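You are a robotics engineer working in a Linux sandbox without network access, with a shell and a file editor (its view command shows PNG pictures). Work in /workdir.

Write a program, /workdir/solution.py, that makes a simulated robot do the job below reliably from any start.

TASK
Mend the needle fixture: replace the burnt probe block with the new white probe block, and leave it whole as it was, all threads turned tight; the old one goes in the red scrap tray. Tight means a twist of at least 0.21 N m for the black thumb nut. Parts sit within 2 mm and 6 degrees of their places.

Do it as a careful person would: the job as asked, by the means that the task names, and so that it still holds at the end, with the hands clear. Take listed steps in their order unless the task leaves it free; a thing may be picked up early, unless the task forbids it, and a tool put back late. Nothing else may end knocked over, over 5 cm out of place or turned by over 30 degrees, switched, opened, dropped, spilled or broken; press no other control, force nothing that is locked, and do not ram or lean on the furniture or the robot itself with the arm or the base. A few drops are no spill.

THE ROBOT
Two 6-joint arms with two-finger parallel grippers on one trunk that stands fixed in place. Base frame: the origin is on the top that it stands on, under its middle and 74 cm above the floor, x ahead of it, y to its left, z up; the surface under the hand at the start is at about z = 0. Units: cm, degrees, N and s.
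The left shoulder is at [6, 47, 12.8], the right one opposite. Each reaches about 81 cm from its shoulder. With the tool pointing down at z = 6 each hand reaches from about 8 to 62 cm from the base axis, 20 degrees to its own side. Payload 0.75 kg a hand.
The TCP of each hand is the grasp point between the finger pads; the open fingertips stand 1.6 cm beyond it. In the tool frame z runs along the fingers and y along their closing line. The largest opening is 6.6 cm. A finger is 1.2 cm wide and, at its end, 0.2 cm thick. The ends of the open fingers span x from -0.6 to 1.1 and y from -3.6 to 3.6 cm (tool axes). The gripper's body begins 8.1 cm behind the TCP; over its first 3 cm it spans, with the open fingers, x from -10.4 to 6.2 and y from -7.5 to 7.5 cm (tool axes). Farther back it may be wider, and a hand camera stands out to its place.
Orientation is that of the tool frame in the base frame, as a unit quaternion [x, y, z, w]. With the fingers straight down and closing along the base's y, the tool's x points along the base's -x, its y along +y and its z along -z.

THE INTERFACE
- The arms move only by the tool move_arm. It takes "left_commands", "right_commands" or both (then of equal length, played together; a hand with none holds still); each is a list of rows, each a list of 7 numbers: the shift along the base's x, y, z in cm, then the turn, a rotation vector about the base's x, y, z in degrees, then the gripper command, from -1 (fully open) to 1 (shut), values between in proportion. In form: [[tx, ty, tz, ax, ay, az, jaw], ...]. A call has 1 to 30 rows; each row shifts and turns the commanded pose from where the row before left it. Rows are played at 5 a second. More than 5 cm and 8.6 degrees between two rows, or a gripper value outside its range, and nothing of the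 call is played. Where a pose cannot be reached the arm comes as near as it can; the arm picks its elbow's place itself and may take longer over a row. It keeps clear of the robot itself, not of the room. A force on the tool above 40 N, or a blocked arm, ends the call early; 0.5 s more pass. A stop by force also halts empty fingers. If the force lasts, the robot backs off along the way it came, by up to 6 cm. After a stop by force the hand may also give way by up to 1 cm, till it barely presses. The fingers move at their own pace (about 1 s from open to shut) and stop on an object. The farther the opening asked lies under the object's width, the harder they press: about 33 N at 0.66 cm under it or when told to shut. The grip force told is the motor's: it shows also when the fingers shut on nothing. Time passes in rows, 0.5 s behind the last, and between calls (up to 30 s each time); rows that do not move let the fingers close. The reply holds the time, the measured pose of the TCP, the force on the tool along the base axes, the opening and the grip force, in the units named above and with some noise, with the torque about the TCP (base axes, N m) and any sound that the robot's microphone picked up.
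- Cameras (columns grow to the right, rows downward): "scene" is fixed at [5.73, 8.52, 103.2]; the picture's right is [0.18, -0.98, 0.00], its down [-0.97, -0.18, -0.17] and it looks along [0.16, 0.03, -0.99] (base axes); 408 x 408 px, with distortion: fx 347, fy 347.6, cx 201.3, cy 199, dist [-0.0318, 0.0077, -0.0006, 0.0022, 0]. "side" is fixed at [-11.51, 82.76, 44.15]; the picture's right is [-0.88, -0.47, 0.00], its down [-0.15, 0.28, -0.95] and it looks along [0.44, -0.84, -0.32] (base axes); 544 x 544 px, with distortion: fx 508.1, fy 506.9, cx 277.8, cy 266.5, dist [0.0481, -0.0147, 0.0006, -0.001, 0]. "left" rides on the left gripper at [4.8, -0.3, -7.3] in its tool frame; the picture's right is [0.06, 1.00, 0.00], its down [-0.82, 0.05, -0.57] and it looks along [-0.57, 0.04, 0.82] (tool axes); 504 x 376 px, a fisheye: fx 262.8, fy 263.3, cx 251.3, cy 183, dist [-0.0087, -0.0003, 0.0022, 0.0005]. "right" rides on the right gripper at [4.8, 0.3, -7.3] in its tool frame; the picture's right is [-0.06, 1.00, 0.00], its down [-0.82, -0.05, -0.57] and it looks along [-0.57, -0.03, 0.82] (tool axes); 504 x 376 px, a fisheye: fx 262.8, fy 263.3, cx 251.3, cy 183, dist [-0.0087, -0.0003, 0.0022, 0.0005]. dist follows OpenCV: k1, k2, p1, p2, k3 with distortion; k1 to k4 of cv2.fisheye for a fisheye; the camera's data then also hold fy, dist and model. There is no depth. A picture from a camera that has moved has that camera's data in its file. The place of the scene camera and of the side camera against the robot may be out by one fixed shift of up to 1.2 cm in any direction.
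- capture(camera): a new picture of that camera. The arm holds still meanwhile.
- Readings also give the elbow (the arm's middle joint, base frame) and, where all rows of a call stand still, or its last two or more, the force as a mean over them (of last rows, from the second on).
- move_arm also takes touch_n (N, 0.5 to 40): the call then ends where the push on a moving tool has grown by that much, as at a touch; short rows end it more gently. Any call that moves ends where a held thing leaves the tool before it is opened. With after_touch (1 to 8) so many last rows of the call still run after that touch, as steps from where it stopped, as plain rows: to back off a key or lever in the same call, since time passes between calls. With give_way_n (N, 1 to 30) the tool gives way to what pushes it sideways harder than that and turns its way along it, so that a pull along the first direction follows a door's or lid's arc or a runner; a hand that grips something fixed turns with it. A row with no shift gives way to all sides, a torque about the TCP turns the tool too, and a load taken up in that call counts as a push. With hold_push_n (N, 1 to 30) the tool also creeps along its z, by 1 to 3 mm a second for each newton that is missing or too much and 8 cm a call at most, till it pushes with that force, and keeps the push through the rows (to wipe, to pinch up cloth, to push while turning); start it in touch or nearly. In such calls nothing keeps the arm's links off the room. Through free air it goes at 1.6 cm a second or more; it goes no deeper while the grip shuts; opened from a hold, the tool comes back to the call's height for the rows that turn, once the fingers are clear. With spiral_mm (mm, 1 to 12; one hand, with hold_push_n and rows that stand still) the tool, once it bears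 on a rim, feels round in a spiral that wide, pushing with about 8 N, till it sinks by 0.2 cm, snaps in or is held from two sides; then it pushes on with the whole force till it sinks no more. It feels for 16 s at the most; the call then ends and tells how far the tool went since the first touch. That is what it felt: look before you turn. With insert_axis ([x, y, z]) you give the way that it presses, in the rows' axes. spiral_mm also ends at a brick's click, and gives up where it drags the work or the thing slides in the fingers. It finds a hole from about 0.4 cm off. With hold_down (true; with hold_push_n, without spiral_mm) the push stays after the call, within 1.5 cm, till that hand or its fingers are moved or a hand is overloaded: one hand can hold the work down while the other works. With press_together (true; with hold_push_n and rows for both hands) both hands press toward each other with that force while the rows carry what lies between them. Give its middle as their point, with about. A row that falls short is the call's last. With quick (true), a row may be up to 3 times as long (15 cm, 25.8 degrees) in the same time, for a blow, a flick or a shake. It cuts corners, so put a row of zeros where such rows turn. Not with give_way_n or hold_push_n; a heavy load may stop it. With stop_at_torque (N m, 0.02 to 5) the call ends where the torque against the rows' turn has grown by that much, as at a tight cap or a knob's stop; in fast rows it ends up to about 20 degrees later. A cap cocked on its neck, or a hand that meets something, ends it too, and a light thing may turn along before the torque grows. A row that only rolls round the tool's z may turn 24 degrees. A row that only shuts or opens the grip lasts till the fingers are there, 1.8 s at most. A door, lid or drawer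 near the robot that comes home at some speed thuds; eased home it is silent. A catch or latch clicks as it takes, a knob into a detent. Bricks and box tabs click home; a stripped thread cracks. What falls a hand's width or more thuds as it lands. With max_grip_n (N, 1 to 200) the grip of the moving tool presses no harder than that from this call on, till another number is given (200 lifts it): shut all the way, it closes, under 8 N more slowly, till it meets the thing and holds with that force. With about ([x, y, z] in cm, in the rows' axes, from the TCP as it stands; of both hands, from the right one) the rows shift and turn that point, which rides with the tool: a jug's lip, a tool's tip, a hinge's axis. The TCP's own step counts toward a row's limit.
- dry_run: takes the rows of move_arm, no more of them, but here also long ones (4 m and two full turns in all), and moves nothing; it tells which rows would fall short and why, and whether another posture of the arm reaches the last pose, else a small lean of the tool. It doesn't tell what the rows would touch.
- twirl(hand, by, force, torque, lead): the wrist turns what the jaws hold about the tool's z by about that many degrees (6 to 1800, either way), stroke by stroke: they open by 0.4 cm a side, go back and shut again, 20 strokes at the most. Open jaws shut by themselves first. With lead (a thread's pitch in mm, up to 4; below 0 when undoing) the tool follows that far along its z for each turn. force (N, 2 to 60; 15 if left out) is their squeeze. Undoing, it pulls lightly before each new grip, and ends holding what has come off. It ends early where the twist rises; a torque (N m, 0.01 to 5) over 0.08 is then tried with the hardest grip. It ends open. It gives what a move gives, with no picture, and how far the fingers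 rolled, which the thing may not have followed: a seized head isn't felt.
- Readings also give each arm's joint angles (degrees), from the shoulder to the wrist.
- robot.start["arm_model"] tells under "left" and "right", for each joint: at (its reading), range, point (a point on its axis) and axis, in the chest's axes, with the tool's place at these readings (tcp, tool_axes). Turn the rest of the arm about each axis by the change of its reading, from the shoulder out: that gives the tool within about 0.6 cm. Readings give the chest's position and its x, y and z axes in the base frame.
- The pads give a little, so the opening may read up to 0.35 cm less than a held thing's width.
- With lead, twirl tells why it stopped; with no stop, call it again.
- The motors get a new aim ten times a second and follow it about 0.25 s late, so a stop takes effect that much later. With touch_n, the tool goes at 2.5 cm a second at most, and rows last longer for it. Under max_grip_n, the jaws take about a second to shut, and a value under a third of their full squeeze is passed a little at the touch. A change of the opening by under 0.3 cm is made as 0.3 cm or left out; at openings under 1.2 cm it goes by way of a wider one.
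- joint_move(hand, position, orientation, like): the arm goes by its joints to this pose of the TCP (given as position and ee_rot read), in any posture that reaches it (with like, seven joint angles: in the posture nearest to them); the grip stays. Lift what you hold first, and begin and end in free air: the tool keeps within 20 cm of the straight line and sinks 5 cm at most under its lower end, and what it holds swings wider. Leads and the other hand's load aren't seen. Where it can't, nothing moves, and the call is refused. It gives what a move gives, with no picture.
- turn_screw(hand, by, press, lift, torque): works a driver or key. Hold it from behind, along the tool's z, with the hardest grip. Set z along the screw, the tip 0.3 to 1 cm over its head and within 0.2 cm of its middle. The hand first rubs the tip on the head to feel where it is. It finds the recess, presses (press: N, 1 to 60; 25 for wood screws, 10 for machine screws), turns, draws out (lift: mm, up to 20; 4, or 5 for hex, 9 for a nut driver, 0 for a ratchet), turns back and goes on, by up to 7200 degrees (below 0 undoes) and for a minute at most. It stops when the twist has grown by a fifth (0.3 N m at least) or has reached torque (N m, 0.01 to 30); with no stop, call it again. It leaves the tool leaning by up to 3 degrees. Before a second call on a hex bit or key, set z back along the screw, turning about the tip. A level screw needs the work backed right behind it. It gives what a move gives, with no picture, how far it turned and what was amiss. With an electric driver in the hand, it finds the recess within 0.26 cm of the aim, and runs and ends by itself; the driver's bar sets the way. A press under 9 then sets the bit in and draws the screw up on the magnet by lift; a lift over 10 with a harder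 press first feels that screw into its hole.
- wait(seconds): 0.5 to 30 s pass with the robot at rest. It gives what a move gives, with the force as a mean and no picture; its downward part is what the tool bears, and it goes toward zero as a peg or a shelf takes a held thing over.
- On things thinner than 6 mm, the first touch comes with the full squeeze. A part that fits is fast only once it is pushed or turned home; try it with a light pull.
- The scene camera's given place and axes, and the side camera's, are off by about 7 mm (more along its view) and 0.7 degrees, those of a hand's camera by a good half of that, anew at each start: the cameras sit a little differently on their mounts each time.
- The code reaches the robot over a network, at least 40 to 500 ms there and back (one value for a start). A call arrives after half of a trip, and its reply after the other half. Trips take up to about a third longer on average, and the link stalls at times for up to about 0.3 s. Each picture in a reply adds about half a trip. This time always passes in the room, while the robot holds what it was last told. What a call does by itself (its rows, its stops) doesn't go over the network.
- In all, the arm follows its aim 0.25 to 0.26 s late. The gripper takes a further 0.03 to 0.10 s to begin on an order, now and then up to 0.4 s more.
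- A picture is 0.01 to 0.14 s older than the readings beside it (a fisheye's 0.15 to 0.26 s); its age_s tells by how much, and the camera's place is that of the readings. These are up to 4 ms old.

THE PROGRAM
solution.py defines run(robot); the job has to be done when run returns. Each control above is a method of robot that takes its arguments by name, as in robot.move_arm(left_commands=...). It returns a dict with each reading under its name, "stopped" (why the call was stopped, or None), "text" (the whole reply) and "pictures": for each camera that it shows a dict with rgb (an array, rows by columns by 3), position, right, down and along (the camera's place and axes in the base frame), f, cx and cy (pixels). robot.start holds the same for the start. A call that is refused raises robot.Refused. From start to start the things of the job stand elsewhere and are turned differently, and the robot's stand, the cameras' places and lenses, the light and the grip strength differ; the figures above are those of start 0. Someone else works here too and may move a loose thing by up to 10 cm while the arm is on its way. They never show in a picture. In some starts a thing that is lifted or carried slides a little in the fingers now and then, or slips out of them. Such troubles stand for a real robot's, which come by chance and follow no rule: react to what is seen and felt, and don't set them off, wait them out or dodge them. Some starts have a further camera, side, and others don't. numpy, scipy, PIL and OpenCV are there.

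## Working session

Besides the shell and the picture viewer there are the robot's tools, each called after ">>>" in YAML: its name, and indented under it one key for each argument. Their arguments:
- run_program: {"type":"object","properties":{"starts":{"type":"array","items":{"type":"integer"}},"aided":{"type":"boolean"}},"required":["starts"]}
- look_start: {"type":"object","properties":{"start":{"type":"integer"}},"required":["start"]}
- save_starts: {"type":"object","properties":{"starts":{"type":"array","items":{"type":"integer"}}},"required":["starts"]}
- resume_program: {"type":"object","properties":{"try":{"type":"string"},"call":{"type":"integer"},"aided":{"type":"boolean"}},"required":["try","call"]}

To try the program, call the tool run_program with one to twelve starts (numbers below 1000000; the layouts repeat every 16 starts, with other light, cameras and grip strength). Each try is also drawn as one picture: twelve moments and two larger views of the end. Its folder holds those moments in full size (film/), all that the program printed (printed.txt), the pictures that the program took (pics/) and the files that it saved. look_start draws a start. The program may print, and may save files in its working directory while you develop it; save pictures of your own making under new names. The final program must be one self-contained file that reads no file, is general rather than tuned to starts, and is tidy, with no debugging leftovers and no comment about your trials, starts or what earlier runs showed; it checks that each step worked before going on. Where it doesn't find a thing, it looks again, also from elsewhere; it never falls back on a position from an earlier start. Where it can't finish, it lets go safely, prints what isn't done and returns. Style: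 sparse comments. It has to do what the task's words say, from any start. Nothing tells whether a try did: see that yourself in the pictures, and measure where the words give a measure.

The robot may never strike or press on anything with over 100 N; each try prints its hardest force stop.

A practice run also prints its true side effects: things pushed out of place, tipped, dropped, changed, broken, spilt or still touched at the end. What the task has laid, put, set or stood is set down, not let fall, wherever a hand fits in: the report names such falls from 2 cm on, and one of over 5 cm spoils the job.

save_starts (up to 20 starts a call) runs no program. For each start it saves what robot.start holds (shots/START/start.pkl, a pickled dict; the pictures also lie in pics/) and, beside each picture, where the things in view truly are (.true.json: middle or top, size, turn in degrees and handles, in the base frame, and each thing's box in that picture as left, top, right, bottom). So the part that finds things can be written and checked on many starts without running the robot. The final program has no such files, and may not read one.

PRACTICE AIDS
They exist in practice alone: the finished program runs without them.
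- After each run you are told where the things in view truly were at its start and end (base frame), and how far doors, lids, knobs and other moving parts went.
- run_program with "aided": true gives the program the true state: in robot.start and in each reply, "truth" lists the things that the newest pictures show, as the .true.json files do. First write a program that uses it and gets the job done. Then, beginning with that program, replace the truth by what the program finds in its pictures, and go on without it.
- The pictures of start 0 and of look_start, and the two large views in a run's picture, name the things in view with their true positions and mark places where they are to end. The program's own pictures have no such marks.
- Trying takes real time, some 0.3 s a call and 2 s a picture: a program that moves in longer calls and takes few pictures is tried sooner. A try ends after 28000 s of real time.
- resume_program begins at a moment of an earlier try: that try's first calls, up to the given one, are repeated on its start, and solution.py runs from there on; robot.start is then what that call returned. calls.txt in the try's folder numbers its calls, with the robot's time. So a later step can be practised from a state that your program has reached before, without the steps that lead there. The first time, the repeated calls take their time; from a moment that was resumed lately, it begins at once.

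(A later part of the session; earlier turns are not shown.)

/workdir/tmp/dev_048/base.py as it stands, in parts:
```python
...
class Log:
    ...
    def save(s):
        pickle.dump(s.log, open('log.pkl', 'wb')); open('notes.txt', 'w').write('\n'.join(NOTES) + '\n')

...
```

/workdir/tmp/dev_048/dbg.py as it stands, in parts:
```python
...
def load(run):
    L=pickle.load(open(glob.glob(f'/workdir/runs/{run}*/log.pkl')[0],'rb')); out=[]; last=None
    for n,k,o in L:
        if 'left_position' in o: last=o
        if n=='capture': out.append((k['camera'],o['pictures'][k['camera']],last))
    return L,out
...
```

```bash
cd /workdir; grep -n "def " dev/job.py; grep -n "def study_tray" -A75 dev/job.py
```

```text
15:    def __init__(self, name, shape, pattern, tint, seat, size, hold, across):
24:    def gripped(self, turn, aside):
30:    def hand_pose(self, rise=0.0):
33:    def endwise(self):
36:    def width(self):
40:    def gape(self):
43:    def box(self):
46:    def outline(self):
49:    def has_its_colour(self, view, T):
57:def hand_points(width):
67:def outside(P, box):
74:def room(P, boxes):
80:def perched(T):
85:def placed(points, spots, yaw):
90:    def __init__(self, link):
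109:    def obstacles(self, but=None):
117:    def clear_height(self, T):
130:    def travel(self, goal):
135:        def outward(T):
150:    def look_from(self, p, roll=0):
154:    def park(self):
159:    def use(self, arm):
165:    def nearest(self, T):
170:    def scene(self):
176:    def scene_search(self, view, eye, part):
183:    def sweep(self, pattern):
191:    def spot(self, pattern, name, picture):
198:    def taken(self, T, part):
202:    def survey(self):
229:    def study_fixture(self):
243:    def fixture_patterns(self):
246:    def occluders(self, sight):
250:    def alike(self, T):
254:    def see_fixture(self, sight):
259:        def guesses():
287:    def look_at_fixture(self):
295:    def see_held(self, sight):
315:    def see_seated(self, sight, part, rises, least=0.55):
328:    def fit_small(self, sight, part):
349:    def fit_loose_plate(self, sight):
354:        def guesses():
377:    def see_loose(self, sight, part):
386:    def see_scrapped(self, sight):
391:    def find(self, part):
401:        def guesses():
423:    def lies_on_seat(self, part):
427:    def see_tray(self):
446:    def free_spot(self, part, arms):
473:    def grasp(self, arm, part):
503:    def close_on(self, part):
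515:    def hold(self, part):
521:    def pick(self, part):
525:        def aim():
564:    def bring_near(self, part, arm):
574:    def take(self, part, arm):
586:    def sink(self, goal, rest, wiggle=0.0):
604:    def let_go(self, state):
615:    def put(self, spot):
628:    def lay_down(self):
638:    def over_seat(self, part, rise, roll=None):
651:    def centre_on(self, nut, offset):
658:    def see_nut(self, nut, about=None):
665:    def turn_nut(self, nut, to, force=25, **options):
674:    def wind_back(self, nut, to):
680:    def unscrew(self, nut):
704:    def lift_out(self, part, by):
713:    def set_aside(self, part):
717:    def take_out(self, part, by):
728:    def remove_plate(self):
736:    def tray_spot(self, arm):
750:    def over_tray(self, height):
756:    def study_tray(self):
767:    def scrap_old(self):
795:    def seat_goal(self, part, rise):
806:    def misfit(self, part):
813:    def line_up(self, part, rise, off):
827:    def insert(self, part, entry, rest):
840:    def check_seated(self, part):
845:    def sits_home(self, part):
850:    def fit_new(self):
866:    def fit_plate(self):
881:    def tighten(self, nut, near):
899:    def screw_on(self, nut):
928:    def fetch_new(self):
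931:    def steps(self):
940:    def come_clear(self):
958:    def recover(self):
964:    def attempt(self, step, *args):
980:    def withdraw(self):
756:    def study_tray(self):
757-        """Looks at the tray from one place after another until its ends and its sides are measured."""
758-        arm = self.arm
759-        for height, back, turn in ((11, 3, 0), (14, 0, 0.7), (14, 4, 0), (14, 0, -0.7), (17, 0, 0)):
760-            T = arm.eased(self.over_tray(height) @ flat(back, 0, 0, turn))
761-            if room(apply(T, hand_points(arm.width)), self.obstacles()) > 2 and abs(arm.roll(T)) < 2.8:
762-                self.travel(T)
763-                if self.see_tray():
764-                    return
765-        raise Snag('the ends of the tray are not to be seen')
766-
767-    def scrap_old(self):
768-        part = self.old
769-        if part.state == 'scrapped':
770-            return
771-        if part.state == 'seated':
772-            self.take_out(part, 2.7)
773-        first = self.arm or self.nearest(self.tray)
774-        arm = first if self.tray_spot(first) is not None else self.nearest(self.tray)
775-        self.take(part, arm)
776-        for _ in range(3):
777-            self.study_tray()
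778-            goal, before = self.over_tray(7.8), self.tray
779-            self.travel(goal)
780-            arm.settle(goal, 0.4, 0.6, 2, 2)
781-            sure = self.see_tray() or np.hypot(*gap(self.tray, before)[:2]) < 1.5
782-            if sure and np.all(np.abs(apply(inv(self.tray), arm.pose[:3, 3])[:2]) < [3.4, 1.9]):
783-                break
784-        else:
785-            raise Snag('the hand did not come to rest over the tray')
786-        goal = level(arm.pose @ arm.in_hand) @ inv(arm.in_hand)
787-        arm.move(raised(goal, 1.8), 0.8)
788-        if self.sink(goal, 0.4) > 0.8:
789-            raise Snag('the burnt block did not reach the floor of the tray')
790-        self.let_go('scrapped')
791-        if not self.see_scrapped(Sight(arm)):
792-            part.state = 'lost'
793-            raise Snag('the burnt block is not to be seen in the tray')
794-
795-    def seat_goal(self, part, rise):
796-        """The hand's pose that holds the load this far above its seat."""
797-        arm = self.arm
798-        target = self.fixture @ part.seat @ flat(0, 0, rise, 0)
799-        if part.round:
800-            return target @ flat(0, 0, 0, yaw_of(inv(target) @ arm.pose @ arm.in_hand)) @ inv(arm.in_hand)
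801-        goals = [target @ flat(0, 0, 0, a) @ inv(arm.in_hand) for a in turns(360, 180)]
802-        if part is self.plate and abs(arm.roll(goals[0])) < 2.8:
803-            return goals[0]
804-        return min(goals, key=lambda T: abs(arm.roll(T)))
805-
806-    def misfit(self, part):
807-        """How far the load's lower end lies beside its seat, and how far above."""
808-        P = inv(self.fixture @ part.seat) @ self.arm.pose @ self.arm.in_hand
809-        ends = np.array([[k * (0 if part.round else 0.88 * part.size[0]), 0, 0] for k in (-1, 1)])
810-        there = apply(P, ends * np.sign(P[0, 0]))
811-        return np.linalg.norm((there - ends)[:, :2], axis=1).max(), P[2, 3]
812-
813-    def line_up(self, part, rise, off):
814-        arm = self.arm
815-        for _ in range(6):
816-            goal = self.seat_goal(part, rise)
817-            arm.settle(goal, 0.6 * off, 0.2, 0.45 if part is self.plate else 0.9, 3)
818-            if part is self.plate:
819-                self.see_held(Sight(arm))
820-            else:
821-                self.look_at_fixture()
822-            beside, above = self.misfit(part)
823-            note('line up', beside, above, dg(gap(arm.pose, self.seat_goal(part, rise))))
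824-            if beside < off and abs(above - rise) < 0.3:
825-                return
826-
827-    def insert(self, part, entry, rest):
828-        """Lowers the load onto its seat, which it meets at the height `entry` and where it stops at `rest`."""
829-        arm = self.arm
830-        for _ in range(4):
831-            self.line_up(part, entry + 0.35, 0.1)
```

```bash
cd /workdir; sed -n 50,200p dev/job.py; sed -n 386,445p dev/job.py; sed -n 736,756p dev/job.py
```

```text
        a = turns(360, 15)
        ring = np.c_[np.cos(a), np.sin(a)]
        ring = ring if self.round else ring / np.abs(ring).max(1)[:, None]
        rim = np.c_[ring * (self.size[:2] - 0.25), np.full(len(a), NUT_HEIGHT if self.round else BLOCK_HEIGHT)]
        return self.tint(colours(view, view.project(apply(T, rim)))).mean() > 0.2


def hand_points(width):
    """Points on the outside of the fingers and the gripper's body, in the tool frame; the +y side comes first."""
    w = width / 2
    finger = [[x, w + y, z] for x1, y, z in ((0.7, 0.3, 1.6), (1, 0.75, 0.5), (1.2, 1.2, -0.6), (1.5, 1.75, -1.5),
                                             (1.8, 2.3, -2.5), (2.4, 4.2, -4)) for x in (-x1, x1)]
    body = [[x, 7.5, -8.1] for x in (-10.4, -6, -2, 2, 6.2)] + [[x, y, -8.1] for x in (-10.4, 7.5) for y in (0, 3.7)]
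    side = np.array(finger + body)
    return np.vstack([side, side * [1, -1, 1]])


def outside(P, box):
    """How far points lie beside and above an upright box."""
    pose, half_x, half_y, height = box
    Q = apply(inv(pose), P)
    return np.linalg.norm(np.maximum(np.abs(Q[..., :2]) - [half_x, half_y], 0), axis=-1), P[..., 2] - height


def room(P, boxes):
    """Least distance between the boxes and each set of points."""
    gaps = (outside(P, box) for box in boxes)
    return np.min([np.hypot(beside, np.maximum(above, 0)).min(-1) for beside, above in gaps], axis=0)


def perched(T):
    """Whether a part with this pose lies on something other than the table alone."""
    return T[2, 3] > 0.9 or lean(T) > 4


def placed(points, spots, yaw):
    return spots[:, None] + points @ rot([0, 0, yaw]).T


class Job:
    def __init__(self, link):
        self.link = link
        self.arms = [Arm(link, hand) for hand in ('left', 'right')]
        self.arm = None
        top, pocket = flat(0, 0, BASE_TOP, 0), flat(0, 0, POCKET_FLOOR, 0)
        studs = [flat(x, 0, NUT_SEAT, 0) for x in (-STUD_X, STUD_X)]
        self.nuts = [Part('thumb nut', nut_shape(), NUT_PATTERN, black, stud, (1.5, 1.5, 1.6), 2.2, 2.87)
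                     for stud in studs]
        self.plate = Part('guide plate', add_plate(Shape(), 0), PLATE_PATTERN, green, top, (10, 2.7, 2.6), 2.4, 5.35)
        self.old = Part('burnt block', block_shape(), BURNT_PATTERN, brown, pocket, (1.8, 1.3, 4.1), 3.3, 2.5)
        self.new = Part('white block', block_shape(), WHITE_PATTERN, cream, pocket, (1.8, 1.3, 4.1), 3.3, 2.5)
        self.new.state = 'lost'
        self.parts = self.nuts + [self.plate, self.old, self.new]
        self.fixture = self.tray = self.table = None
        self.scene_shift = np.zeros(3)
        self.undisturbed, self.loosened = set(), False

    # Moving about

    def obstacles(self, but=None):
        boxes = [(np.eye(4), 4.5, 4.5, 9), (np.eye(4), 2.5, 2.5, 100)]
        if self.fixture is not None:
            boxes += [(level(self.fixture), 11, 5.2, 3.3), (level(self.fixture), 10.3, 2.7, 8)]
        if self.tray is not None and but != 'tray':
            boxes.append((self.tray, 6.5, 5, 4.5 if self.old.state == 'scrapped' else 2.8))
        return boxes + [part.box() for part in self.parts if part.state == 'lying' and part is not but]

    def clear_height(self, T):
        """The least height at which the hand and its load pass over everything at this place."""
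        arm = self.arm
        points = hand_points(arm.width)
        if arm.held:
            points = np.vstack([points, apply(arm.in_hand, arm.held.outline())])
        P = apply(T, points)
        rises = [1.8 - P[:, 2].min()]
        for box in self.obstacles()[2:]:
            beside, above = outside(P, box)
            rises += list(1.0 - above[beside < 2])
        return T[2, 3] + max(rises)

    def travel(self, goal):
        """Goes to a pose over the things on the table and round the camera mast."""
        arm = self.arm
        goal, here = arm.within_reach(goal), arm.pose

        def outward(T):
            T = arm.eased(T, 20, max(12 - T[2, 3], 0))
            T[:2, 3] *= max(1, MAST_BERTH / np.linalg.norm(T[:2, 3]))
            return T

        path = [here] + arm.line(goal, 2.5)
        if np.linalg.norm(gap(goal, here) * [1, 1, 0, 0, 0, 15]) > 5:
            path = [here] + stepped([here] + [outward(T) for T in path[1:]] + [goal])
        need = np.array([max(T[2, 3], self.clear_height(T)) for T in path])
        xy = np.array([T[:2, 3] for T in path])
        heights = (need - 1.5 * np.linalg.norm(xy[:, None] - xy, axis=2)).max(1)
        path = stepped([here] + [raised(T, z - T[2, 3]) for T, z in zip(path, heights)] + [goal])
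        if path:
            arm.follow(path)

    def look_from(self, p, roll=0):
        self.travel(self.arm.eased(self.arm.facing(p, roll)))
        return Sight(self.arm)

    def park(self):
        if self.arm:
            self.travel(self.arm.facing([28, self.arm.side * 43, 17]))
        self.arm = None

    def use(self, arm):
        if self.arm not in (None, arm):
            self.park()
        self.arm = arm
        return arm

    def nearest(self, T):
        return min(self.arms, key=lambda arm: arm.distance(T[:3, 3]))

    # Looking

    def scene(self):
        """Takes the hands out of the way and looks from above."""
        self.park()
        view = View(self.link.capture(camera='scene')['pictures']['scene'])
        return view, flat(*self.scene_shift, 0) @ view.given

    def scene_search(self, view, eye, part):
        bare = BareTable(view, eye)
        found = search(view, eye, part.pattern, WORKPLACE, 42, keep=8)
        found = [(T, score, bare.around(T[:3, 3], 4.5)) for T, score in found]
        found = [f for f in found if part is self.plate or (f[2] > 0.3 and not self.taken(f[0], part))]
        return [f[0] for f in sorted(found, key=lambda f: -f[1] - 0.5 * f[2])]

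    def sweep(self, pattern):
        """Yields what the hands' cameras find of a pattern, all over the table."""
        for x, y in ((24, 27), (22, 9), (10, 21), (22, -9), (24, -27), (10, -21)):
            self.use(self.nearest(flat(x, y, 0, 0)))
            sight = self.look_from([x, y, 17])
            found = search(sight.view, sight.eye, pattern, np.array([x, y]), 14, sight.mask, 1)
            yield from (T for T, score in found if score > 0.4)

    def spot(self, pattern, name, picture):
        found = search(*picture, pattern, WORKPLACE, 42)
        pose = found[0][0] if found else next(self.sweep(pattern), None)
        if pose is None:
            raise Snag(f'the {name} is not to be seen')
        return pose

    def taken(self, T, part):
        """Whether something else is known to stand at this place."""
        return any(outside(T[:3, 3], box)[0] < 0.3 for box in self.obstacles(part))
    def see_scrapped(self, sight):
        found = search(sight.view, sight.eye, SCRAP_PATTERN, self.tray[:2, 3], 5, sight.mask, 2)
        note('scrapped?', [(apply(inv(self.tray), T[:3, 3]), score) for T, score in found])
        return any(score > 0.5 and outside(T[:3, 3], (self.tray, 4.9, 3.4, 0))[0] == 0 for T, score in found)

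    def find(self, part):
        """Looks for a part from ever farther away."""
        part.state, part.aside, last = 'lost', 0.0, part.pose
        seat = self.fixture @ part.seat
        if part is not self.plate and last is not None and np.hypot(*gap(last, seat)[:2]) < 3:
            self.use(self.nearest(seat)).grip(OPENING)
            if self.see_seated(self.over_seat(part, 4, 0 if part.round else None), part, (0, 0.4, 0.8)) is not None:
                part.state, part.fallen = 'seated', True
                return

        def guesses():
            if last is not None:
                yield from ((last, roll) for roll in (0, 120, -120))
            yield from ((T, 0) for T in self.scene_search(*self.scene(), part)[:3])
            yield from ((T, 0) for T in self.sweep(part.pattern) if part is self.plate or not self.taken(T, part))

        for T, roll in guesses():
            if not NEAREST < T[0, 3] < FARTHEST or self.nearest(T).distance(T[:3, 3]) < 18:
                continue
            self.use(self.arm if self.arm and self.arm.reaches(T[:3, 3]) else self.nearest(T))
            sight = self.look_from([*T[:2, 3], 18 if part is self.plate else 15], roll)
            if part is self.old and outside(T[:3, 3], (self.tray, 6.5, 5, 0))[0] < 4 and self.see_scrapped(sight):
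                part.state = 'scrapped'
                return
            part.pose, part.measured = T, False
            if self.see_loose(sight, part):
                if part is self.plate and self.lies_on_seat(part):
                    part.state = 'seated'
                return
            part.pose = last
        raise Snag(f'the {part.name} is not to be seen')

    def lies_on_seat(self, part):
        T = inv(self.fixture @ part.seat) @ part.pose
        return np.linalg.norm(T[:3, 3]) < 1 and abs(np.sin(yaw_of(T))) < 0.1 and lean(T) < 3

    def see_tray(self):
        """Updates the tray's pose; tells whether its ends were in sight as well as its sides."""
        arm = self.arm
        sight = Sight(arm)
        self.see_held(sight)
        found = [T for T, _ in search(sight.view, sight.eye, TRAY_PATTERN, self.tray[:2, 3], 13, sight.mask, 1)]
        sigma = [2, 2, 0.4, 0.02, 0.02, 0.2]
        for T in [self.tray] + found + [pose_of(self.tray[:3, :3], T[:3, 3]) for T in found]:
            f = locate(sight.view, tray_shape(), inv(sight.eye) @ T, sigma, sight.mask, self.occluders(sight), 40)
            note('tray', f.count, f.share, sight.eye @ f.pose, f.spread[:2])
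            if f.share > 0.75 and f.count > 30:
                self.tray = level(sight.eye @ f.pose)
                return f.spread[:2].max() < 0.5
        self.tray = self.spot(TRAY_PATTERN, 'scrap tray', self.scene())
        self.use(arm)
        raise Snag('the tray was not where it was expected')

    # Taking up and setting down

    def tray_spot(self, arm):
        """The best pose in the tray for the burnt block from this arm, or None."""
        options = []
        for x in np.linspace(-2.7, 2.7, 5):
            for y in (-1.3, 0, 1.3):
                for turn in turns(360, 90):
                    T = self.tray @ downward([x, y, self.old.hold + 0.4], turn)
                    space = room(apply(T, hand_points(self.old.gape())), self.obstacles('tray'))
                    clear = space > 1 and T[0, 3] + arm.side * T[1, 3] > 0
                    if clear and arm.reaches(T[:3, 3] + 5 * Z) and abs(arm.roll(T)) < 2.6:
                        cost = np.hypot(x, 2 * y) + 0.5 * abs(arm.roll(T) - arm.roll(arm.pose))
                        options.append((cost + 2 * max(4 - space, 0) + 2 * arm.cramp(T[:3, 3] + 4 * Z), T))
        return min(options, key=lambda o: o[0])[1] if options else None

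    def over_tray(self, height):
        goal = self.tray_spot(self.arm)
        if goal is None:
            raise Snag('the tray is out of reach')
        return raised(goal, height - goal[2, 3])

    def study_tray(self):
```

```bash
cd /workdir; python3 -c "
from PIL import Image, ImageDraw
import glob,os
fs=sorted(glob.glob('runs/050_start243/pics/*.png'))
fs=[f for f in fs if int(os.path.basename(f)[:3])>=294]
W=Image.new('RGB',(504*3,376*4))
for i,f in enumerate(fs):
    im=Image.open(f).convert('RGB'); ImageDraw.Draw(im).text((5,5),os.path.basename(f),fill=(255,255,0)); W.paste(im,((i%3)*504,(i//3)*376))
W.save('tmp/a.png')
"
```

```text
(no output)
```

View /workdir/tmp/a.png

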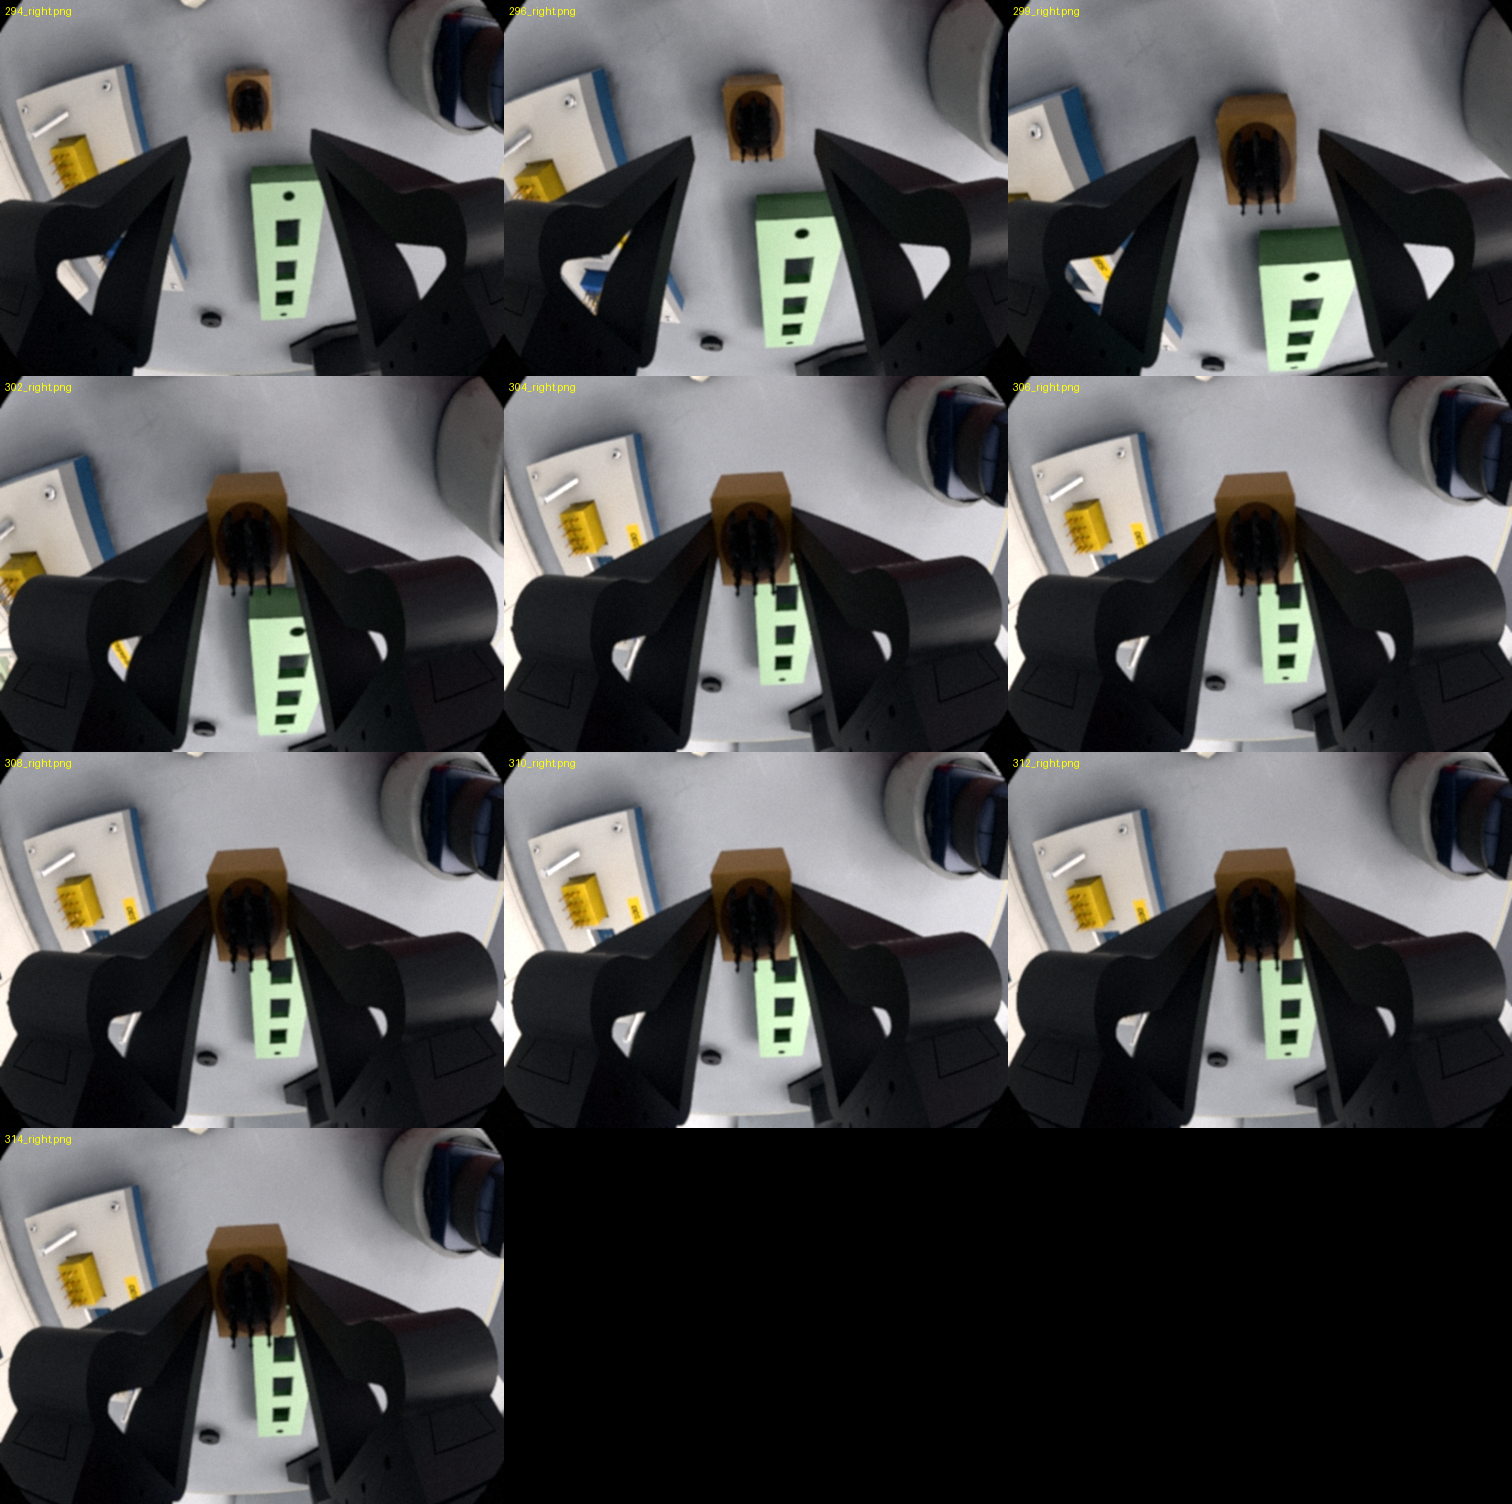

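```bash
cd /workdir; sed -n 200,243p dev/job.py; grep -n "def eased" -B2 -A22 dev/arm.py; grep -n "def roll" -A14 dev/arm.py; grep -n "def facing" -A14 dev/arm.py; grep -n "def within_reach" -A14 dev/arm.py;  grep -n "def reaches" -A8 dev/arm.py; grep -n "def cramp" -A8 dev/arm.py; grep -n "MAST_BERTH" dev/*.py; cat mk.sh; cat final.py
```

```text
        return any(outside(T[:3, 3], box)[0] < 0.3 for box in self.obstacles(part))

    def survey(self):
        for arm in self.arms:
            self.use(arm)
            view = View(self.link.start['pictures'][arm.hand])
            if not arm.calibrate(view) and not arm.calibrate(self.look_from([24, arm.side * 30, 17]).view):
                raise Snag(f'the {arm.hand} camera does not show the fingers')
        view, eye = self.scene()
        self.fixture = self.spot(SHUT_PATTERN, 'fixture', (view, eye))
        self.tray = self.spot(TRAY_PATTERN, 'scrap tray', (view, eye))
        from_above = self.fixture
        for arm in sorted(self.arms, key=lambda arm: -arm.distance(self.fixture[:3, 3])):
            self.use(arm)
            self.study_fixture()
        beliefs = [(arm.anchor, arm.cov[6:, 6:]) for arm in self.arms]
        if np.hypot(*(beliefs[0][0] - beliefs[1][0])[:2]) < 4:
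            for arm, belief in zip(self.arms, beliefs[::-1]):
                arm.agree(*belief)
            self.fixture = flat(*self.arm.anchor[:2], 0, self.arm.anchor[2])
        shift = np.r_[self.fixture[:2, 3] - from_above[:2, 3], 0]
        if np.linalg.norm(shift) < 4:
            self.scene_shift = self.scene_shift + shift
            self.tray, eye = flat(*shift, 0) @ self.tray, flat(*shift, 0) @ eye
        self.table = BareTable(view, eye)
        for T in self.scene_search(view, eye, self.new)[:1]:
            self.new.pose, self.new.state = T, 'lying'
        note('survey', self.fixture, self.tray, self.new.pose, self.scene_shift)

    def study_fixture(self):
        """Looks at the fixture from a few places, which also shows how the arm's readings are off."""
        arm, seen = self.arm, 0
        for back, z, roll in ((3, 16, 0), (10, 12, 25), (6, 19, -30), (0, 14, 70)):
            p = self.fixture[:3, 3]
            way = arm.bearing(p)
            seen += self.see_fixture(self.look_from([p[0] - back * np.cos(way), p[1] - back * np.sin(way), z], roll))
            if seen == 2:
                return
        if not seen:
            self.fixture = self.alike(self.spot(self.fixture_patterns()[0], 'fixture', self.scene()))
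            self.use(arm)
            raise Snag('the fixture was not where it was expected')

    def fixture_patterns(self):
102-        return np.maximum(upright - 6 / aside - self.distance(p), 0)
103-
104:    def eased(self, T, most=4.0, rise=0.0):
105-        """The pose moved away from the shoulder, so that the upper arm stays clear of a wall beside it."""
106-        p = T[:3, 3]
107-        return flat(*(p[:2] - self.shoulder) * min(self.cramp(p + rise * Z), most) / self.distance(p), 0, 0) @ T
108-
109-    def within_reach(self, T):
110-        T, d = T.copy(), self.distance(T[:3, 3])
111-        T[:2, 3] = self.shoulder + (T[:2, 3] - self.shoulder) * np.clip(d, 15.5, self.span(T[2, 3]) + 0.5) / d
112-        return T
113-
114-    def send(self, rows, **options):
115-        """Plays rows of shift, turn and jaw; tells whether a rising twist ended them."""
116-        rows = [[float(x) for x in row] for row in rows]
117-        for i in range(0, len(rows), 30):
118-            reply = self.link.move_arm(**{self.hand + '_commands': rows[i:i + 30]}, **options)
119-            if reply['stopped']:
120-                self.aim, self.way = self.joints, np.zeros(6)
121-                if 'torque grew' not in reply['stopped']:
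122-                    raise Snag(reply['stopped'])
123-                return True
124-            if 'out of reach' in reply['text']:
125-                self.aim, self.way = self.joints + self.lead, np.zeros(6)
126-                self.least_bend += np.radians(3)
84:    def roll(self, T):
85-        return wrap(heading(T) - self.bearing(T[:3, 3]))
86-
87-    def facing(self, p, roll=0):
88-        return downward(p, self.bearing(np.asarray(p)) + np.radians(roll))
89-
90-    @staticmethod
91-    def span(z):
92-        """How far from the shoulder the hand works well, pointing down at this height."""
93-        return np.sqrt(59.5 ** 2 - (np.minimum(z, 40) + 7.65) ** 2)
94-
95-    def reaches(self, p):
96-        return (self.distance(p) < self.span(p[..., 2])) & (self.distance(p) > 16) & (np.abs(self.bearing(p)) < 2.3)
97-
98-    def cramp(self, p):
87:    def facing(self, p, roll=0):
88-        return downward(p, self.bearing(np.asarray(p)) + np.radians(roll))
89-
90-    @staticmethod
91-    def span(z):
92-        """How far from the shoulder the hand works well, pointing down at this height."""
93-        return np.sqrt(59.5 ** 2 - (np.minimum(z, 40) + 7.65) ** 2)
94-
95-    def reaches(self, p):
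96-        return (self.distance(p) < self.span(p[..., 2])) & (self.distance(p) > 16) & (np.abs(self.bearing(p)) < 2.3)
97-
98-    def cramp(self, p):
99-        """By how much a place is so near that the upper arm would lean out over the side of its base."""
100-        aside = np.maximum(np.abs(np.sin(self.bearing(p))), 0.1)
101-        upright = 5.8 + np.sqrt(30 ** 2 - (23.2 - np.clip(p[..., 2], 0, 40)) ** 2)
109:    def within_reach(self, T):
110-        T, d = T.copy(), self.distance(T[:3, 3])
111-        T[:2, 3] = self.shoulder + (T[:2, 3] - self.shoulder) * np.clip(d, 15.5, self.span(T[2, 3]) + 0.5) / d
112-        return T
113-
114-    def send(self, rows, **options):
115-        """Plays rows of shift, turn and jaw; tells whether a rising twist ended them."""
116-        rows = [[float(x) for x in row] for row in rows]
117-        for i in range(0, len(rows), 30):
118-            reply = self.link.move_arm(**{self.hand + '_commands': rows[i:i + 30]}, **options)
119-            if reply['stopped']:
120-                self.aim, self.way = self.joints, np.zeros(6)
121-                if 'torque grew' not in reply['stopped']:
122-                    raise Snag(reply['stopped'])
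123-                return True
95:    def reaches(self, p):
96-        return (self.distance(p) < self.span(p[..., 2])) & (self.distance(p) > 16) & (np.abs(self.bearing(p)) < 2.3)
97-
98-    def cramp(self, p):
99-        """By how much a place is so near that the upper arm would lean out over the side of its base."""
100-        aside = np.maximum(np.abs(np.sin(self.bearing(p))), 0.1)
101-        upright = 5.8 + np.sqrt(30 ** 2 - (23.2 - np.clip(p[..., 2], 0, 40)) ** 2)
102-        return np.maximum(upright - 6 / aside - self.distance(p), 0)
103-
98:    def cramp(self, p):
99-        """By how much a place is so near that the upper arm would lean out over the side of its base."""
100-        aside = np.maximum(np.abs(np.sin(self.bearing(p))), 0.1)
101-        upright = 5.8 + np.sqrt(30 ** 2 - (23.2 - np.clip(p[..., 2], 0, 40)) ** 2)
102-        return np.maximum(upright - 6 / aside - self.distance(p), 0)
103-
104-    def eased(self, T, most=4.0, rise=0.0):
105-        """The pose moved away from the shoulder, so that the upper arm stays clear of a wall beside it."""
106-        p = T[:3, 3]
dev/job.py:4:MAST_BERTH = 16
dev/job.py:137:            T[:2, 3] *= max(1, MAST_BERTH / np.linalg.norm(T[:2, 3]))
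dev/job.py:454:        cost += np.maximum(MAST_BERTH - np.linalg.norm(spots, axis=1), 0) + 2 * self.arm.cramp(spots + 11 * Z)
#!/bin/bash
cd /workdir; (echo "import cv2"; cat dev/base.py dev/kin.py dev/vis.py dev/parts.py dev/find.py dev/arm.py dev/job.py dev/ex.py dev/main.py) > solution.py
[ -n "$1" ] && sed -i "s|^RESUME = None|RESUME = '$1'|" solution.py
python3 -c "import solution" ; date
import re
parts=[open(f'/workdir/dev/{f}.py').read().strip('\n') for f in ('head','kin','vis','parts','find','arm','job','tail')]
s='\n\n\n'.join(parts)+'\n'
s=re.sub(r'^ +(note|truth)\(.*\n','',s,flags=re.M)
open('/workdir/solution.py','w').write(s)
compile(s,'solution.py','exec')
assert not re.search(r'\b(note|say|dg|MARK|truth)\(',s.replace('the truth',''))
for i,l in enumerate(s.split('\n'),1):
    if len(l)>120: print(i,len(l),l)
print(len(s.split('\n')),'lines')
```

View /workdir/runs/050_start243/film.png

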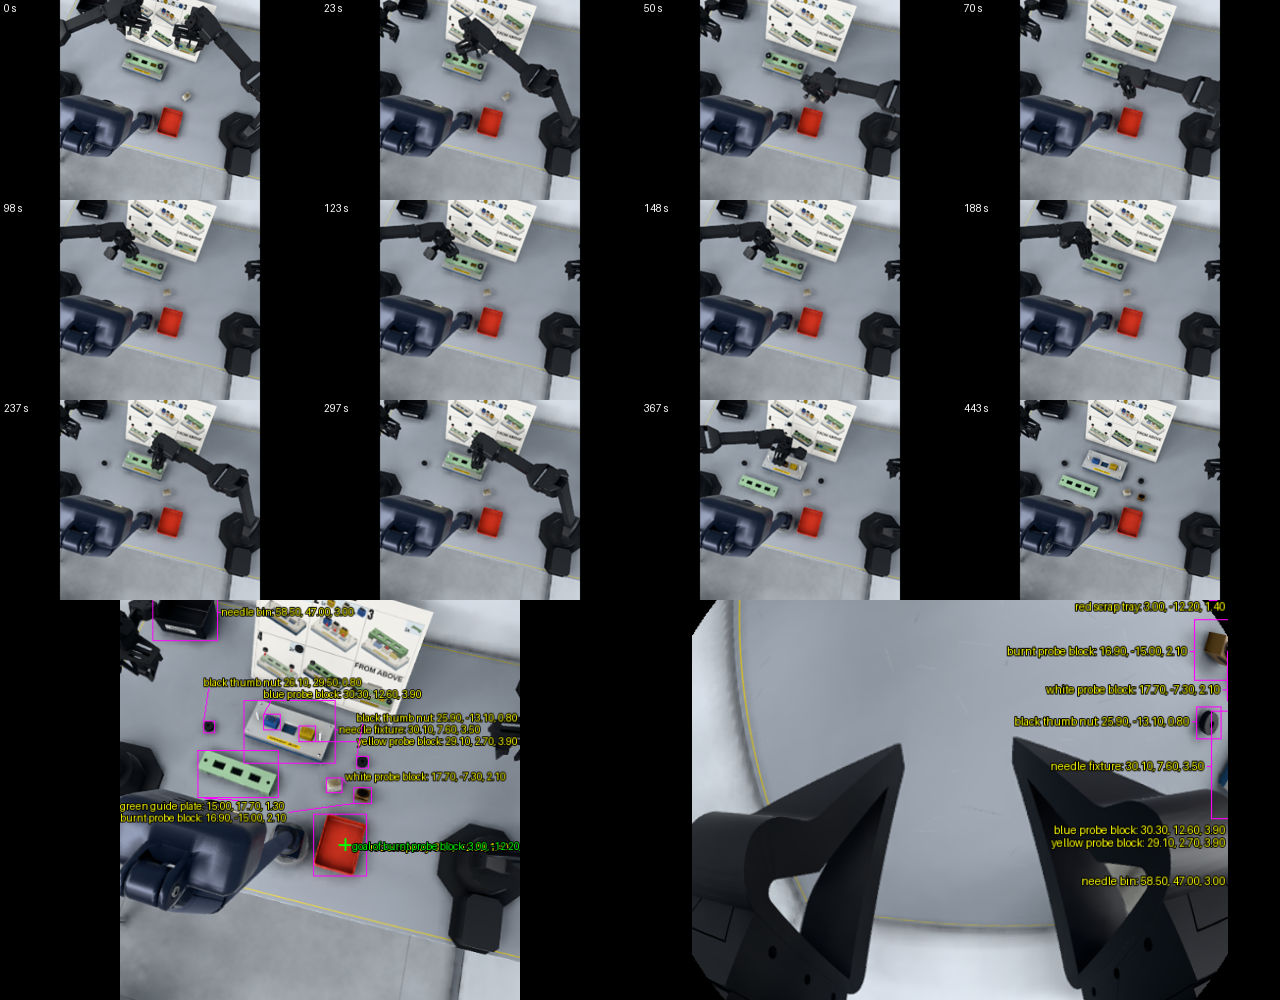

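```bash
cd /workdir; cp solution.py tmp/final_c_check.py; md5sum solution.py; ls shots | head -3; python3 - <<'E'
import json,glob
for s in range(16):
    d=json.load(open(glob.glob(f'shots/{s}/pics/000_scene.true.json')[0]))
    L=d if isinstance(d,list) else d.get('things',d)
    for t in L:
        if 'tray' in t['name'] or 'fixture' in t['name']: print(s,{k:v for k,v in t.items() if k not in('box',)})
E
sed -n 1,84p dev/arm.py
```

```text
fdcc7bfb8bb6d83f28e5056cf53bfc33  solution.py
0
1
10
0 {'name': 'needle fixture', 'centre': [28.0, 20.5, 3.5], 'size': [22.0, 11.1, 7.0], 'yaw': -90.0, 'tilt': 0, 'foot_top_z': [0.0, 7.0]}
0 {'name': 'red scrap tray', 'top': [21.9, -22.4, 0.4], 'size': [12.0, 9.0], 'yaw': -136.0}
0 {'name': 'fixture leaflet', 'centre': [51.0, 3.0, 13.3], 'size': [42.0, 19.3, 26.5], 'yaw': -94.0, 'tilt': 0, 'foot_top_z': [0.0, 26.5]}
0 {'name': 'red scrap tray', 'centre': [21.9, -22.4, 1.4], 'size': [13.0, 10.0, 2.8], 'yaw': -136.0, 'tilt': 0, 'foot_top_z': [0.0, 2.8]}
1 {'name': 'needle fixture', 'centre': [35.0, 8.2, 3.5], 'size': [22.0, 11.1, 7.0], 'yaw': -101.0, 'tilt': 0, 'foot_top_z': [0.0, 7.0]}
1 {'name': 'red scrap tray', 'top': [17.7, -8.1, 0.4], 'size': [12.0, 9.0], 'yaw': -162.0}
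1 {'name': 'fixture leaflet', 'centre': [59.4, -4.6, 13.3], 'size': [42.0, 19.3, 26.5], 'yaw': -90.0, 'tilt': 0, 'foot_top_z': [0.0, 26.5]}
1 {'name': 'red scrap tray', 'centre': [17.7, -8.1, 1.4], 'size': [13.0, 10.0, 2.8], 'yaw': -162.0, 'tilt': 0, 'foot_top_z': [0.0, 2.8]}
2 {'name': 'needle fixture', 'centre': [31.6, 3.8, 3.5], 'size': [22.0, 11.1, 7.0], 'yaw': -90.0, 'tilt': 0, 'foot_top_z': [0.0, 7.0]}
2 {'name': 'red scrap tray', 'top': [13.7, -6.3, 0.4], 'size': [12.0, 9.0], 'yaw': -112.0}
2 {'name': 'fixture leaflet', 'centre': [55.7, -12.8, 13.3], 'size': [42.0, 19.3, 26.5], 'yaw': -106.0, 'tilt': 0, 'foot_top_z': [0.0, 26.5]}
2 {'name': 'red scrap tray', 'centre': [13.7, -6.3, 1.4], 'size': [13.0, 10.0, 2.8], 'yaw': -112.0, 'tilt': 0, 'foot_top_z': [0.0, 2.8]}
3 {'name': 'needle fixture', 'centre': [30.1, 7.6, 3.5], 'size': [22.0, 11.1, 7.0], 'yaw': -97.0, 'tilt': 0, 'foot_top_z': [0.0, 7.0]}
3 {'name': 'red scrap tray', 'top': [3.0, -12.2, 0.4], 'size': [12.0, 9.0], 'yaw': -2.0}
3 {'name': 'fixture leaflet', 'centre': [51.0, 1.0, 13.3], 'size': [42.0, 19.3, 26.5], 'yaw': -97.0, 'tilt': 0, 'foot_top_z': [0.0, 26.5]}
3 {'name': 'red scrap tray', 'centre': [3.0, -12.2, 1.4], 'size': [13.0, 10.0, 2.8], 'yaw': -2.0, 'tilt': 0, 'foot_top_z': [0.0, 2.8]}
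4 {'name': 'needle fixture', 'centre': [33.9, 5.7, 3.5], 'size': [22.0, 11.1, 7.0], 'yaw': -92.0, 'tilt': 0, 'foot_top_z': [0.0, 7.0]}
4 {'name': 'red scrap tray', 'top': [19.1, -2.9, 0.4], 'size': [12.0, 9.0], 'yaw': 69.0}
4 {'name': 'fixture leaflet', 'centre': [53.8, 6.8, 13.3], 'size': [42.0, 19.3, 26.5], 'yaw': -88.0, 'tilt': 0, 'foot_top_z': [0.0, 26.5]}
4 {'name': 'red scrap tray', 'centre': [19.1, -2.9, 1.4], 'size': [13.0, 10.0, 2.8], 'yaw': 69.0, 'tilt': 0, 'foot_top_z': [0.0, 2.8]}
5 {'name': 'needle fixture', 'centre': [34.2, 1.5, 3.5], 'size': [22.0, 11.1, 7.0], 'yaw': -98.0, 'tilt': 0, 'foot_top_z': [0.0, 7.0]}
5 {'name': 'red scrap tray', 'top': [15.9, -15.3, 0.4], 'size': [12.0, 9.0], 'yaw': -125.0}
5 {'name': 'red scrap tray', 'centre': [15.9, -15.3, 1.4], 'size': [13.0, 10.0, 2.8], 'yaw': -125.0, 'tilt': 0, 'foot_top_z': [0.0, 2.8]}
5 {'name': 'fixture leaflet', 'centre': [54.7, -8.0, 13.3], 'size': [42.0, 19.3, 26.5], 'yaw': -89.0, 'tilt': 0, 'foot_top_z': [0.0, 26.5]}
6 {'name': 'needle fixture', 'centre': [22.2, 13.4, 3.5], 'size': [22.0, 11.1, 7.0], 'yaw': -104.0, 'tilt': 0, 'foot_top_z': [0.0, 7.0]}
6 {'name': 'red scrap tray', 'top': [10.0, -13.9, 0.4], 'size': [12.0, 9.0], 'yaw': 94.0}
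6 {'name': 'fixture leaflet', 'centre': [46.1, -9.8, 13.3], 'size': [42.0, 19.3, 26.5], 'yaw': -78.0, 'tilt': 0, 'foot_top_z': [0.0, 26.5]}
6 {'name': 'red scrap tray', 'centre': [10.0, -13.9, 1.4], 'size': [13.0, 10.0, 2.8], 'yaw': 94.0, 'tilt': 0, 'foot_top_z': [0.0, 2.8]}
7 {'name': 'needle fixture', 'centre': [36.6, 2.5, 3.5], 'size': [22.0, 11.1, 7.0], 'yaw': -84.0, 'tilt': 0, 'foot_top_z': [0.0, 7.0]}
7 {'name': 'red scrap tray', 'top': [14.3, 0.5, 0.4], 'size': [12.0, 9.0], 'yaw': -13.0}
7 {'name': 'fixture leaflet', 'centre': [60.1, -8.8, 13.3], 'size': [42.0, 19.3, 26.5], 'yaw': -89.0, 'tilt': 0, 'foot_top_z': [0.0, 26.5]}
7 {'name': 'red scrap tray', 'centre': [14.3, 0.5, 1.4], 'size': [13.0, 10.0, 2.8], 'yaw': -13.0, 'tilt': 0, 'foot_top_z': [0.0, 2.8]}
8 {'name': 'needle fixture', 'centre': [35.8, 15.1, 3.5], 'size': [22.0, 11.1, 7.0], 'yaw': -102.0, 'tilt': 0, 'foot_top_z': [0.0, 7.0]}
8 {'name': 'red scrap tray', 'top': [15.8, 8.2, 0.4], 'size': [12.0, 9.0], 'yaw': 94.0}
8 {'name': 'red scrap tray', 'centre': [15.8, 8.2, 1.4], 'size': [13.0, 10.0, 2.8], 'yaw': 94.0, 'tilt': 0, 'foot_top_z': [0.0, 2.8]}
8 {'name': 'fixture leaflet', 'centre': [56.9, 6.4, 13.3], 'size': [42.0, 19.3, 26.5], 'yaw': -85.0, 'tilt': 0, 'foot_top_z': [0.0, 26.5]}
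9 {'name': 'needle fixture', 'centre': [27.1, 15.4, 3.5], 'size': [22.0, 11.1, 7.0], 'yaw': -56.0, 'tilt': 0, 'foot_top_z': [0.0, 7.0]}
9 {'name': 'red scrap tray', 'top': [15.5, -12.6, 0.4], 'size': [12.0, 9.0], 'yaw': -141.0}
9 {'name': 'fixture leaflet', 'centre': [51.7, 8.4, 13.3], 'size': [42.0, 19.3, 26.5], 'yaw': -94.0, 'tilt': 0, 'foot_top_z': [0.0, 26.5]}
9 {'name': 'red scrap tray', 'centre': [15.5, -12.6, 1.4], 'size': [13.0, 10.0, 2.8], 'yaw': -141.0, 'tilt': 0, 'foot_top_z': [0.0, 2.8]}
10 {'name': 'needle fixture', 'centre': [35.7, 10.3, 3.5], 'size': [22.0, 11.1, 7.0], 'yaw': -92.0, 'tilt': 0, 'foot_top_z': [0.0, 7.0]}
10 {'name': 'red scrap tray', 'top': [26.7, -16.2, 0.4], 'size': [12.0, 9.0], 'yaw': -9.0}
10 {'name': 'fixture leaflet', 'centre': [55.0, 4.6, 13.3], 'size': [42.0, 19.3, 26.5], 'yaw': -85.0, 'tilt': 0, 'foot_top_z': [0.0, 26.5]}
10 {'name': 'red scrap tray', 'centre': [26.7, -16.2, 1.4], 'size': [13.0, 10.0, 2.8], 'yaw': -9.0, 'tilt': 0, 'foot_top_z': [0.0, 2.8]}
11 {'name': 'needle fixture', 'centre': [33.7, 22.3, 3.5], 'size': [22.0, 11.1, 7.0], 'yaw': -120.0, 'tilt': 0, 'foot_top_z': [0.0, 7.0]}
11 {'name': 'red scrap tray', 'top': [31.3, 1.0, 0.4], 'size': [12.0, 9.0], 'yaw': -10.0}
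11 {'name': 'red scrap tray', 'centre': [31.3, 1.0, 1.4], 'size': [13.0, 10.0, 2.8], 'yaw': -10.0, 'tilt': 0, 'foot_top_z': [0.0, 2.8]}
11 {'name': 'fixture leaflet', 'centre': [59.5, 3.6, 13.3], 'size': [42.0, 19.3, 26.5], 'yaw': -84.0, 'tilt': 0, 'foot_top_z': [0.0, 26.5]}
12 {'name': 'needle fixture', 'centre': [38.0, 10.9, 3.5], 'size': [22.0, 11.1, 7.0], 'yaw': -80.0, 'tilt': 0, 'foot_top_z': [0.0, 7.0]}
12 {'name': 'red scrap tray', 'top': [19.5, 12.5, 0.4], 'size': [12.0, 9.0], 'yaw': 60.0}
12 {'name': 'red scrap tray', 'centre': [19.5, 12.5, 1.4], 'size': [13.0, 10.0, 2.8], 'yaw': 60.0, 'tilt': 0, 'foot_top_z': [0.0, 2.8]}
12 {'name': 'fixture leaflet', 'centre': [60.1, -2.7, 13.3], 'size': [42.0, 19.3, 26.5], 'yaw': -85.0, 'tilt': 0, 'foot_top_z': [0.0, 26.5]}
13 {'name': 'needle fixture', 'centre': [28.4, 8.3, 3.5], 'size': [22.0, 11.1, 7.0], 'yaw': -135.0, 'tilt': 0, 'foot_top_z': [0.0, 7.0]}
13 {'name': 'red scrap tray', 'top': [34.5, -15.7, 0.4], 'size': [12.0, 9.0], 'yaw': 95.0}
13 {'name': 'red scrap tray', 'centre': [34.5, -15.7, 1.4], 'size': [13.0, 10.0, 2.8], 'yaw': 95.0, 'tilt': 0, 'foot_top_z': [0.0, 2.8]}
13 {'name': 'fixture leaflet', 'centre': [53.7, -0.3, 13.3], 'size': [42.0, 19.3, 26.5], 'yaw': -93.0, 'tilt': 0, 'foot_top_z': [0.0, 26.5]}
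14 {'name': 'needle fixture', 'centre': [28.9, 15.3, 3.5], 'size': [22.0, 11.1, 7.0], 'yaw': -131.0, 'tilt': 0, 'foot_top_z': [0.0, 7.0]}
14 {'name': 'red scrap tray', 'top': [10.3, -16.3, 0.4], 'size': [12.0, 9.0], 'yaw': 69.0}
14 {'name': 'fixture leaflet', 'centre': [53.6, 4.3, 13.3], 'size': [42.0, 19.3, 26.5], 'yaw': -84.0, 'tilt': 0, 'foot_top_z': [0.0, 26.5]}
14 {'name': 'red scrap tray', 'centre': [10.3, -16.3, 1.4], 'size': [13.0, 10.0, 2.8], 'yaw': 69.0, 'tilt': 0, 'foot_top_z': [0.0, 2.8]}
15 {'name': 'needle fixture', 'centre': [34.4, -3.1, 3.5], 'size': [22.0, 11.1, 7.0], 'yaw': -94.0, 'tilt': 0, 'foot_top_z': [0.0, 7.0]}
15 {'name': 'red scrap tray', 'top': [17.8, -6.1, 0.4], 'size': [12.0, 9.0], 'yaw': -121.0}
15 {'name': 'red scrap tray', 'centre': [17.8, -6.1, 1.4], 'size': [13.0, 10.0, 2.8], 'yaw': -121.0, 'tilt': 0, 'foot_top_z': [0.0, 2.8]}
15 {'name': 'fixture leaflet', 'centre': [60.7, -2.9, 13.3], 'size': [42.0, 19.3, 26.5], 'yaw': -89.0, 'tilt': 0, 'foot_top_z': [0.0, 26.5]}
# how far each joint's command has to lead before friction lets it move
SLACK = np.radians([0.12, 0.9, 0.25, 0.12, 0.17, 0.15])
FINE = np.radians([0.05, 0.15, 0.15, 0.2, 0.2, 0.25])
# bends the elbow and keeps the hand's pitch
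DRAW_IN = np.array([0, -0.5, 1, 0, -0.5, 0])
OPENING = 6.6
ROLL = 160


class Snag(Exception):
    """A step went wrong and may be tried again."""


def read_pose(reply, hand):
    return pose_of(Rot.from_quat(reply[hand + '_ee_rot']).as_matrix(), reply[hand + '_position'])


class Sight:
    """A hand camera's picture with its place and the fingers masked."""

    def __init__(self, arm):
        self.view = View(arm.link.capture(camera=arm.hand)['pictures'][arm.hand])
        self.mask = finger_mask(self.view, inv(arm.mount), arm.width)
        self.arm = arm

    @property
    def eye(self):
        return self.arm.pose @ self.arm.mount


class Arm:
    """One arm: keeps track of its commanded pose and of how far its readings lie from the truth."""

    def __init__(self, link, hand):
        self.link, self.hand = link, hand
        self.chain = Chain(link.start, hand)
        self.shoulder = self.chain.point[0, :2]
        self.side, self.sense = np.sign(self.shoulder[1]), np.sign(self.chain.axis[5, 2])
        self.bias, self.cov, self.anchor = np.zeros(6), None, None
        read = read_pose(link.start, hand)
        plumb = downward(read[:3, 3], 0)
        self.aim = self.chain.solve(pose_of(rot(0.7 * gap(plumb, read)[3:]) @ plumb[:3, :3], read[:3, 3]), self.joints)
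        self.lead, self.slack, self.way = self.aim - self.joints, SLACK, np.zeros(6)
        self.doubt = np.array([np.diag(np.square([0.02, 0.35 * s])) for s in SLACK])
        self.jaw, self.least_bend = -1.0, np.radians(29)
        self.mount = self.given_mount = inv(read) @ View(link.start['pictures'][hand]).given
        self.held = self.in_hand = None
        self.barred = []

    @property
    def joints(self):
        seed = np.radians(self.link.last[self.hand + '_joint angles'])[self.chain.keep]
        return self.chain.solve(read_pose(self.link.last, self.hand), seed)

    @property
    def pose(self):
        return self.chain.forward(self.joints + self.bias)

    @property
    def width(self):
        return self.link.last[self.hand + '_width']

    @property
    def force(self):
        return np.array(self.link.last[self.hand + '_contact_force'])

    @property
    def twist(self):
        return self.link.last[self.hand + '_ft_torque'][2]

    @property
    def wrist(self):
        return self.sense * np.degrees(self.aim[5])

    def grips(self, part):
        return abs(self.width - part.width()) < 0.35

    def distance(self, p):
        return np.linalg.norm(p[..., :2] - self.shoulder, axis=-1)

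    def bearing(self, p):
        return np.arctan2(p[..., 1] - self.shoulder[1], p[..., 0] - self.shoulder[0])

    def roll(self, T):
```

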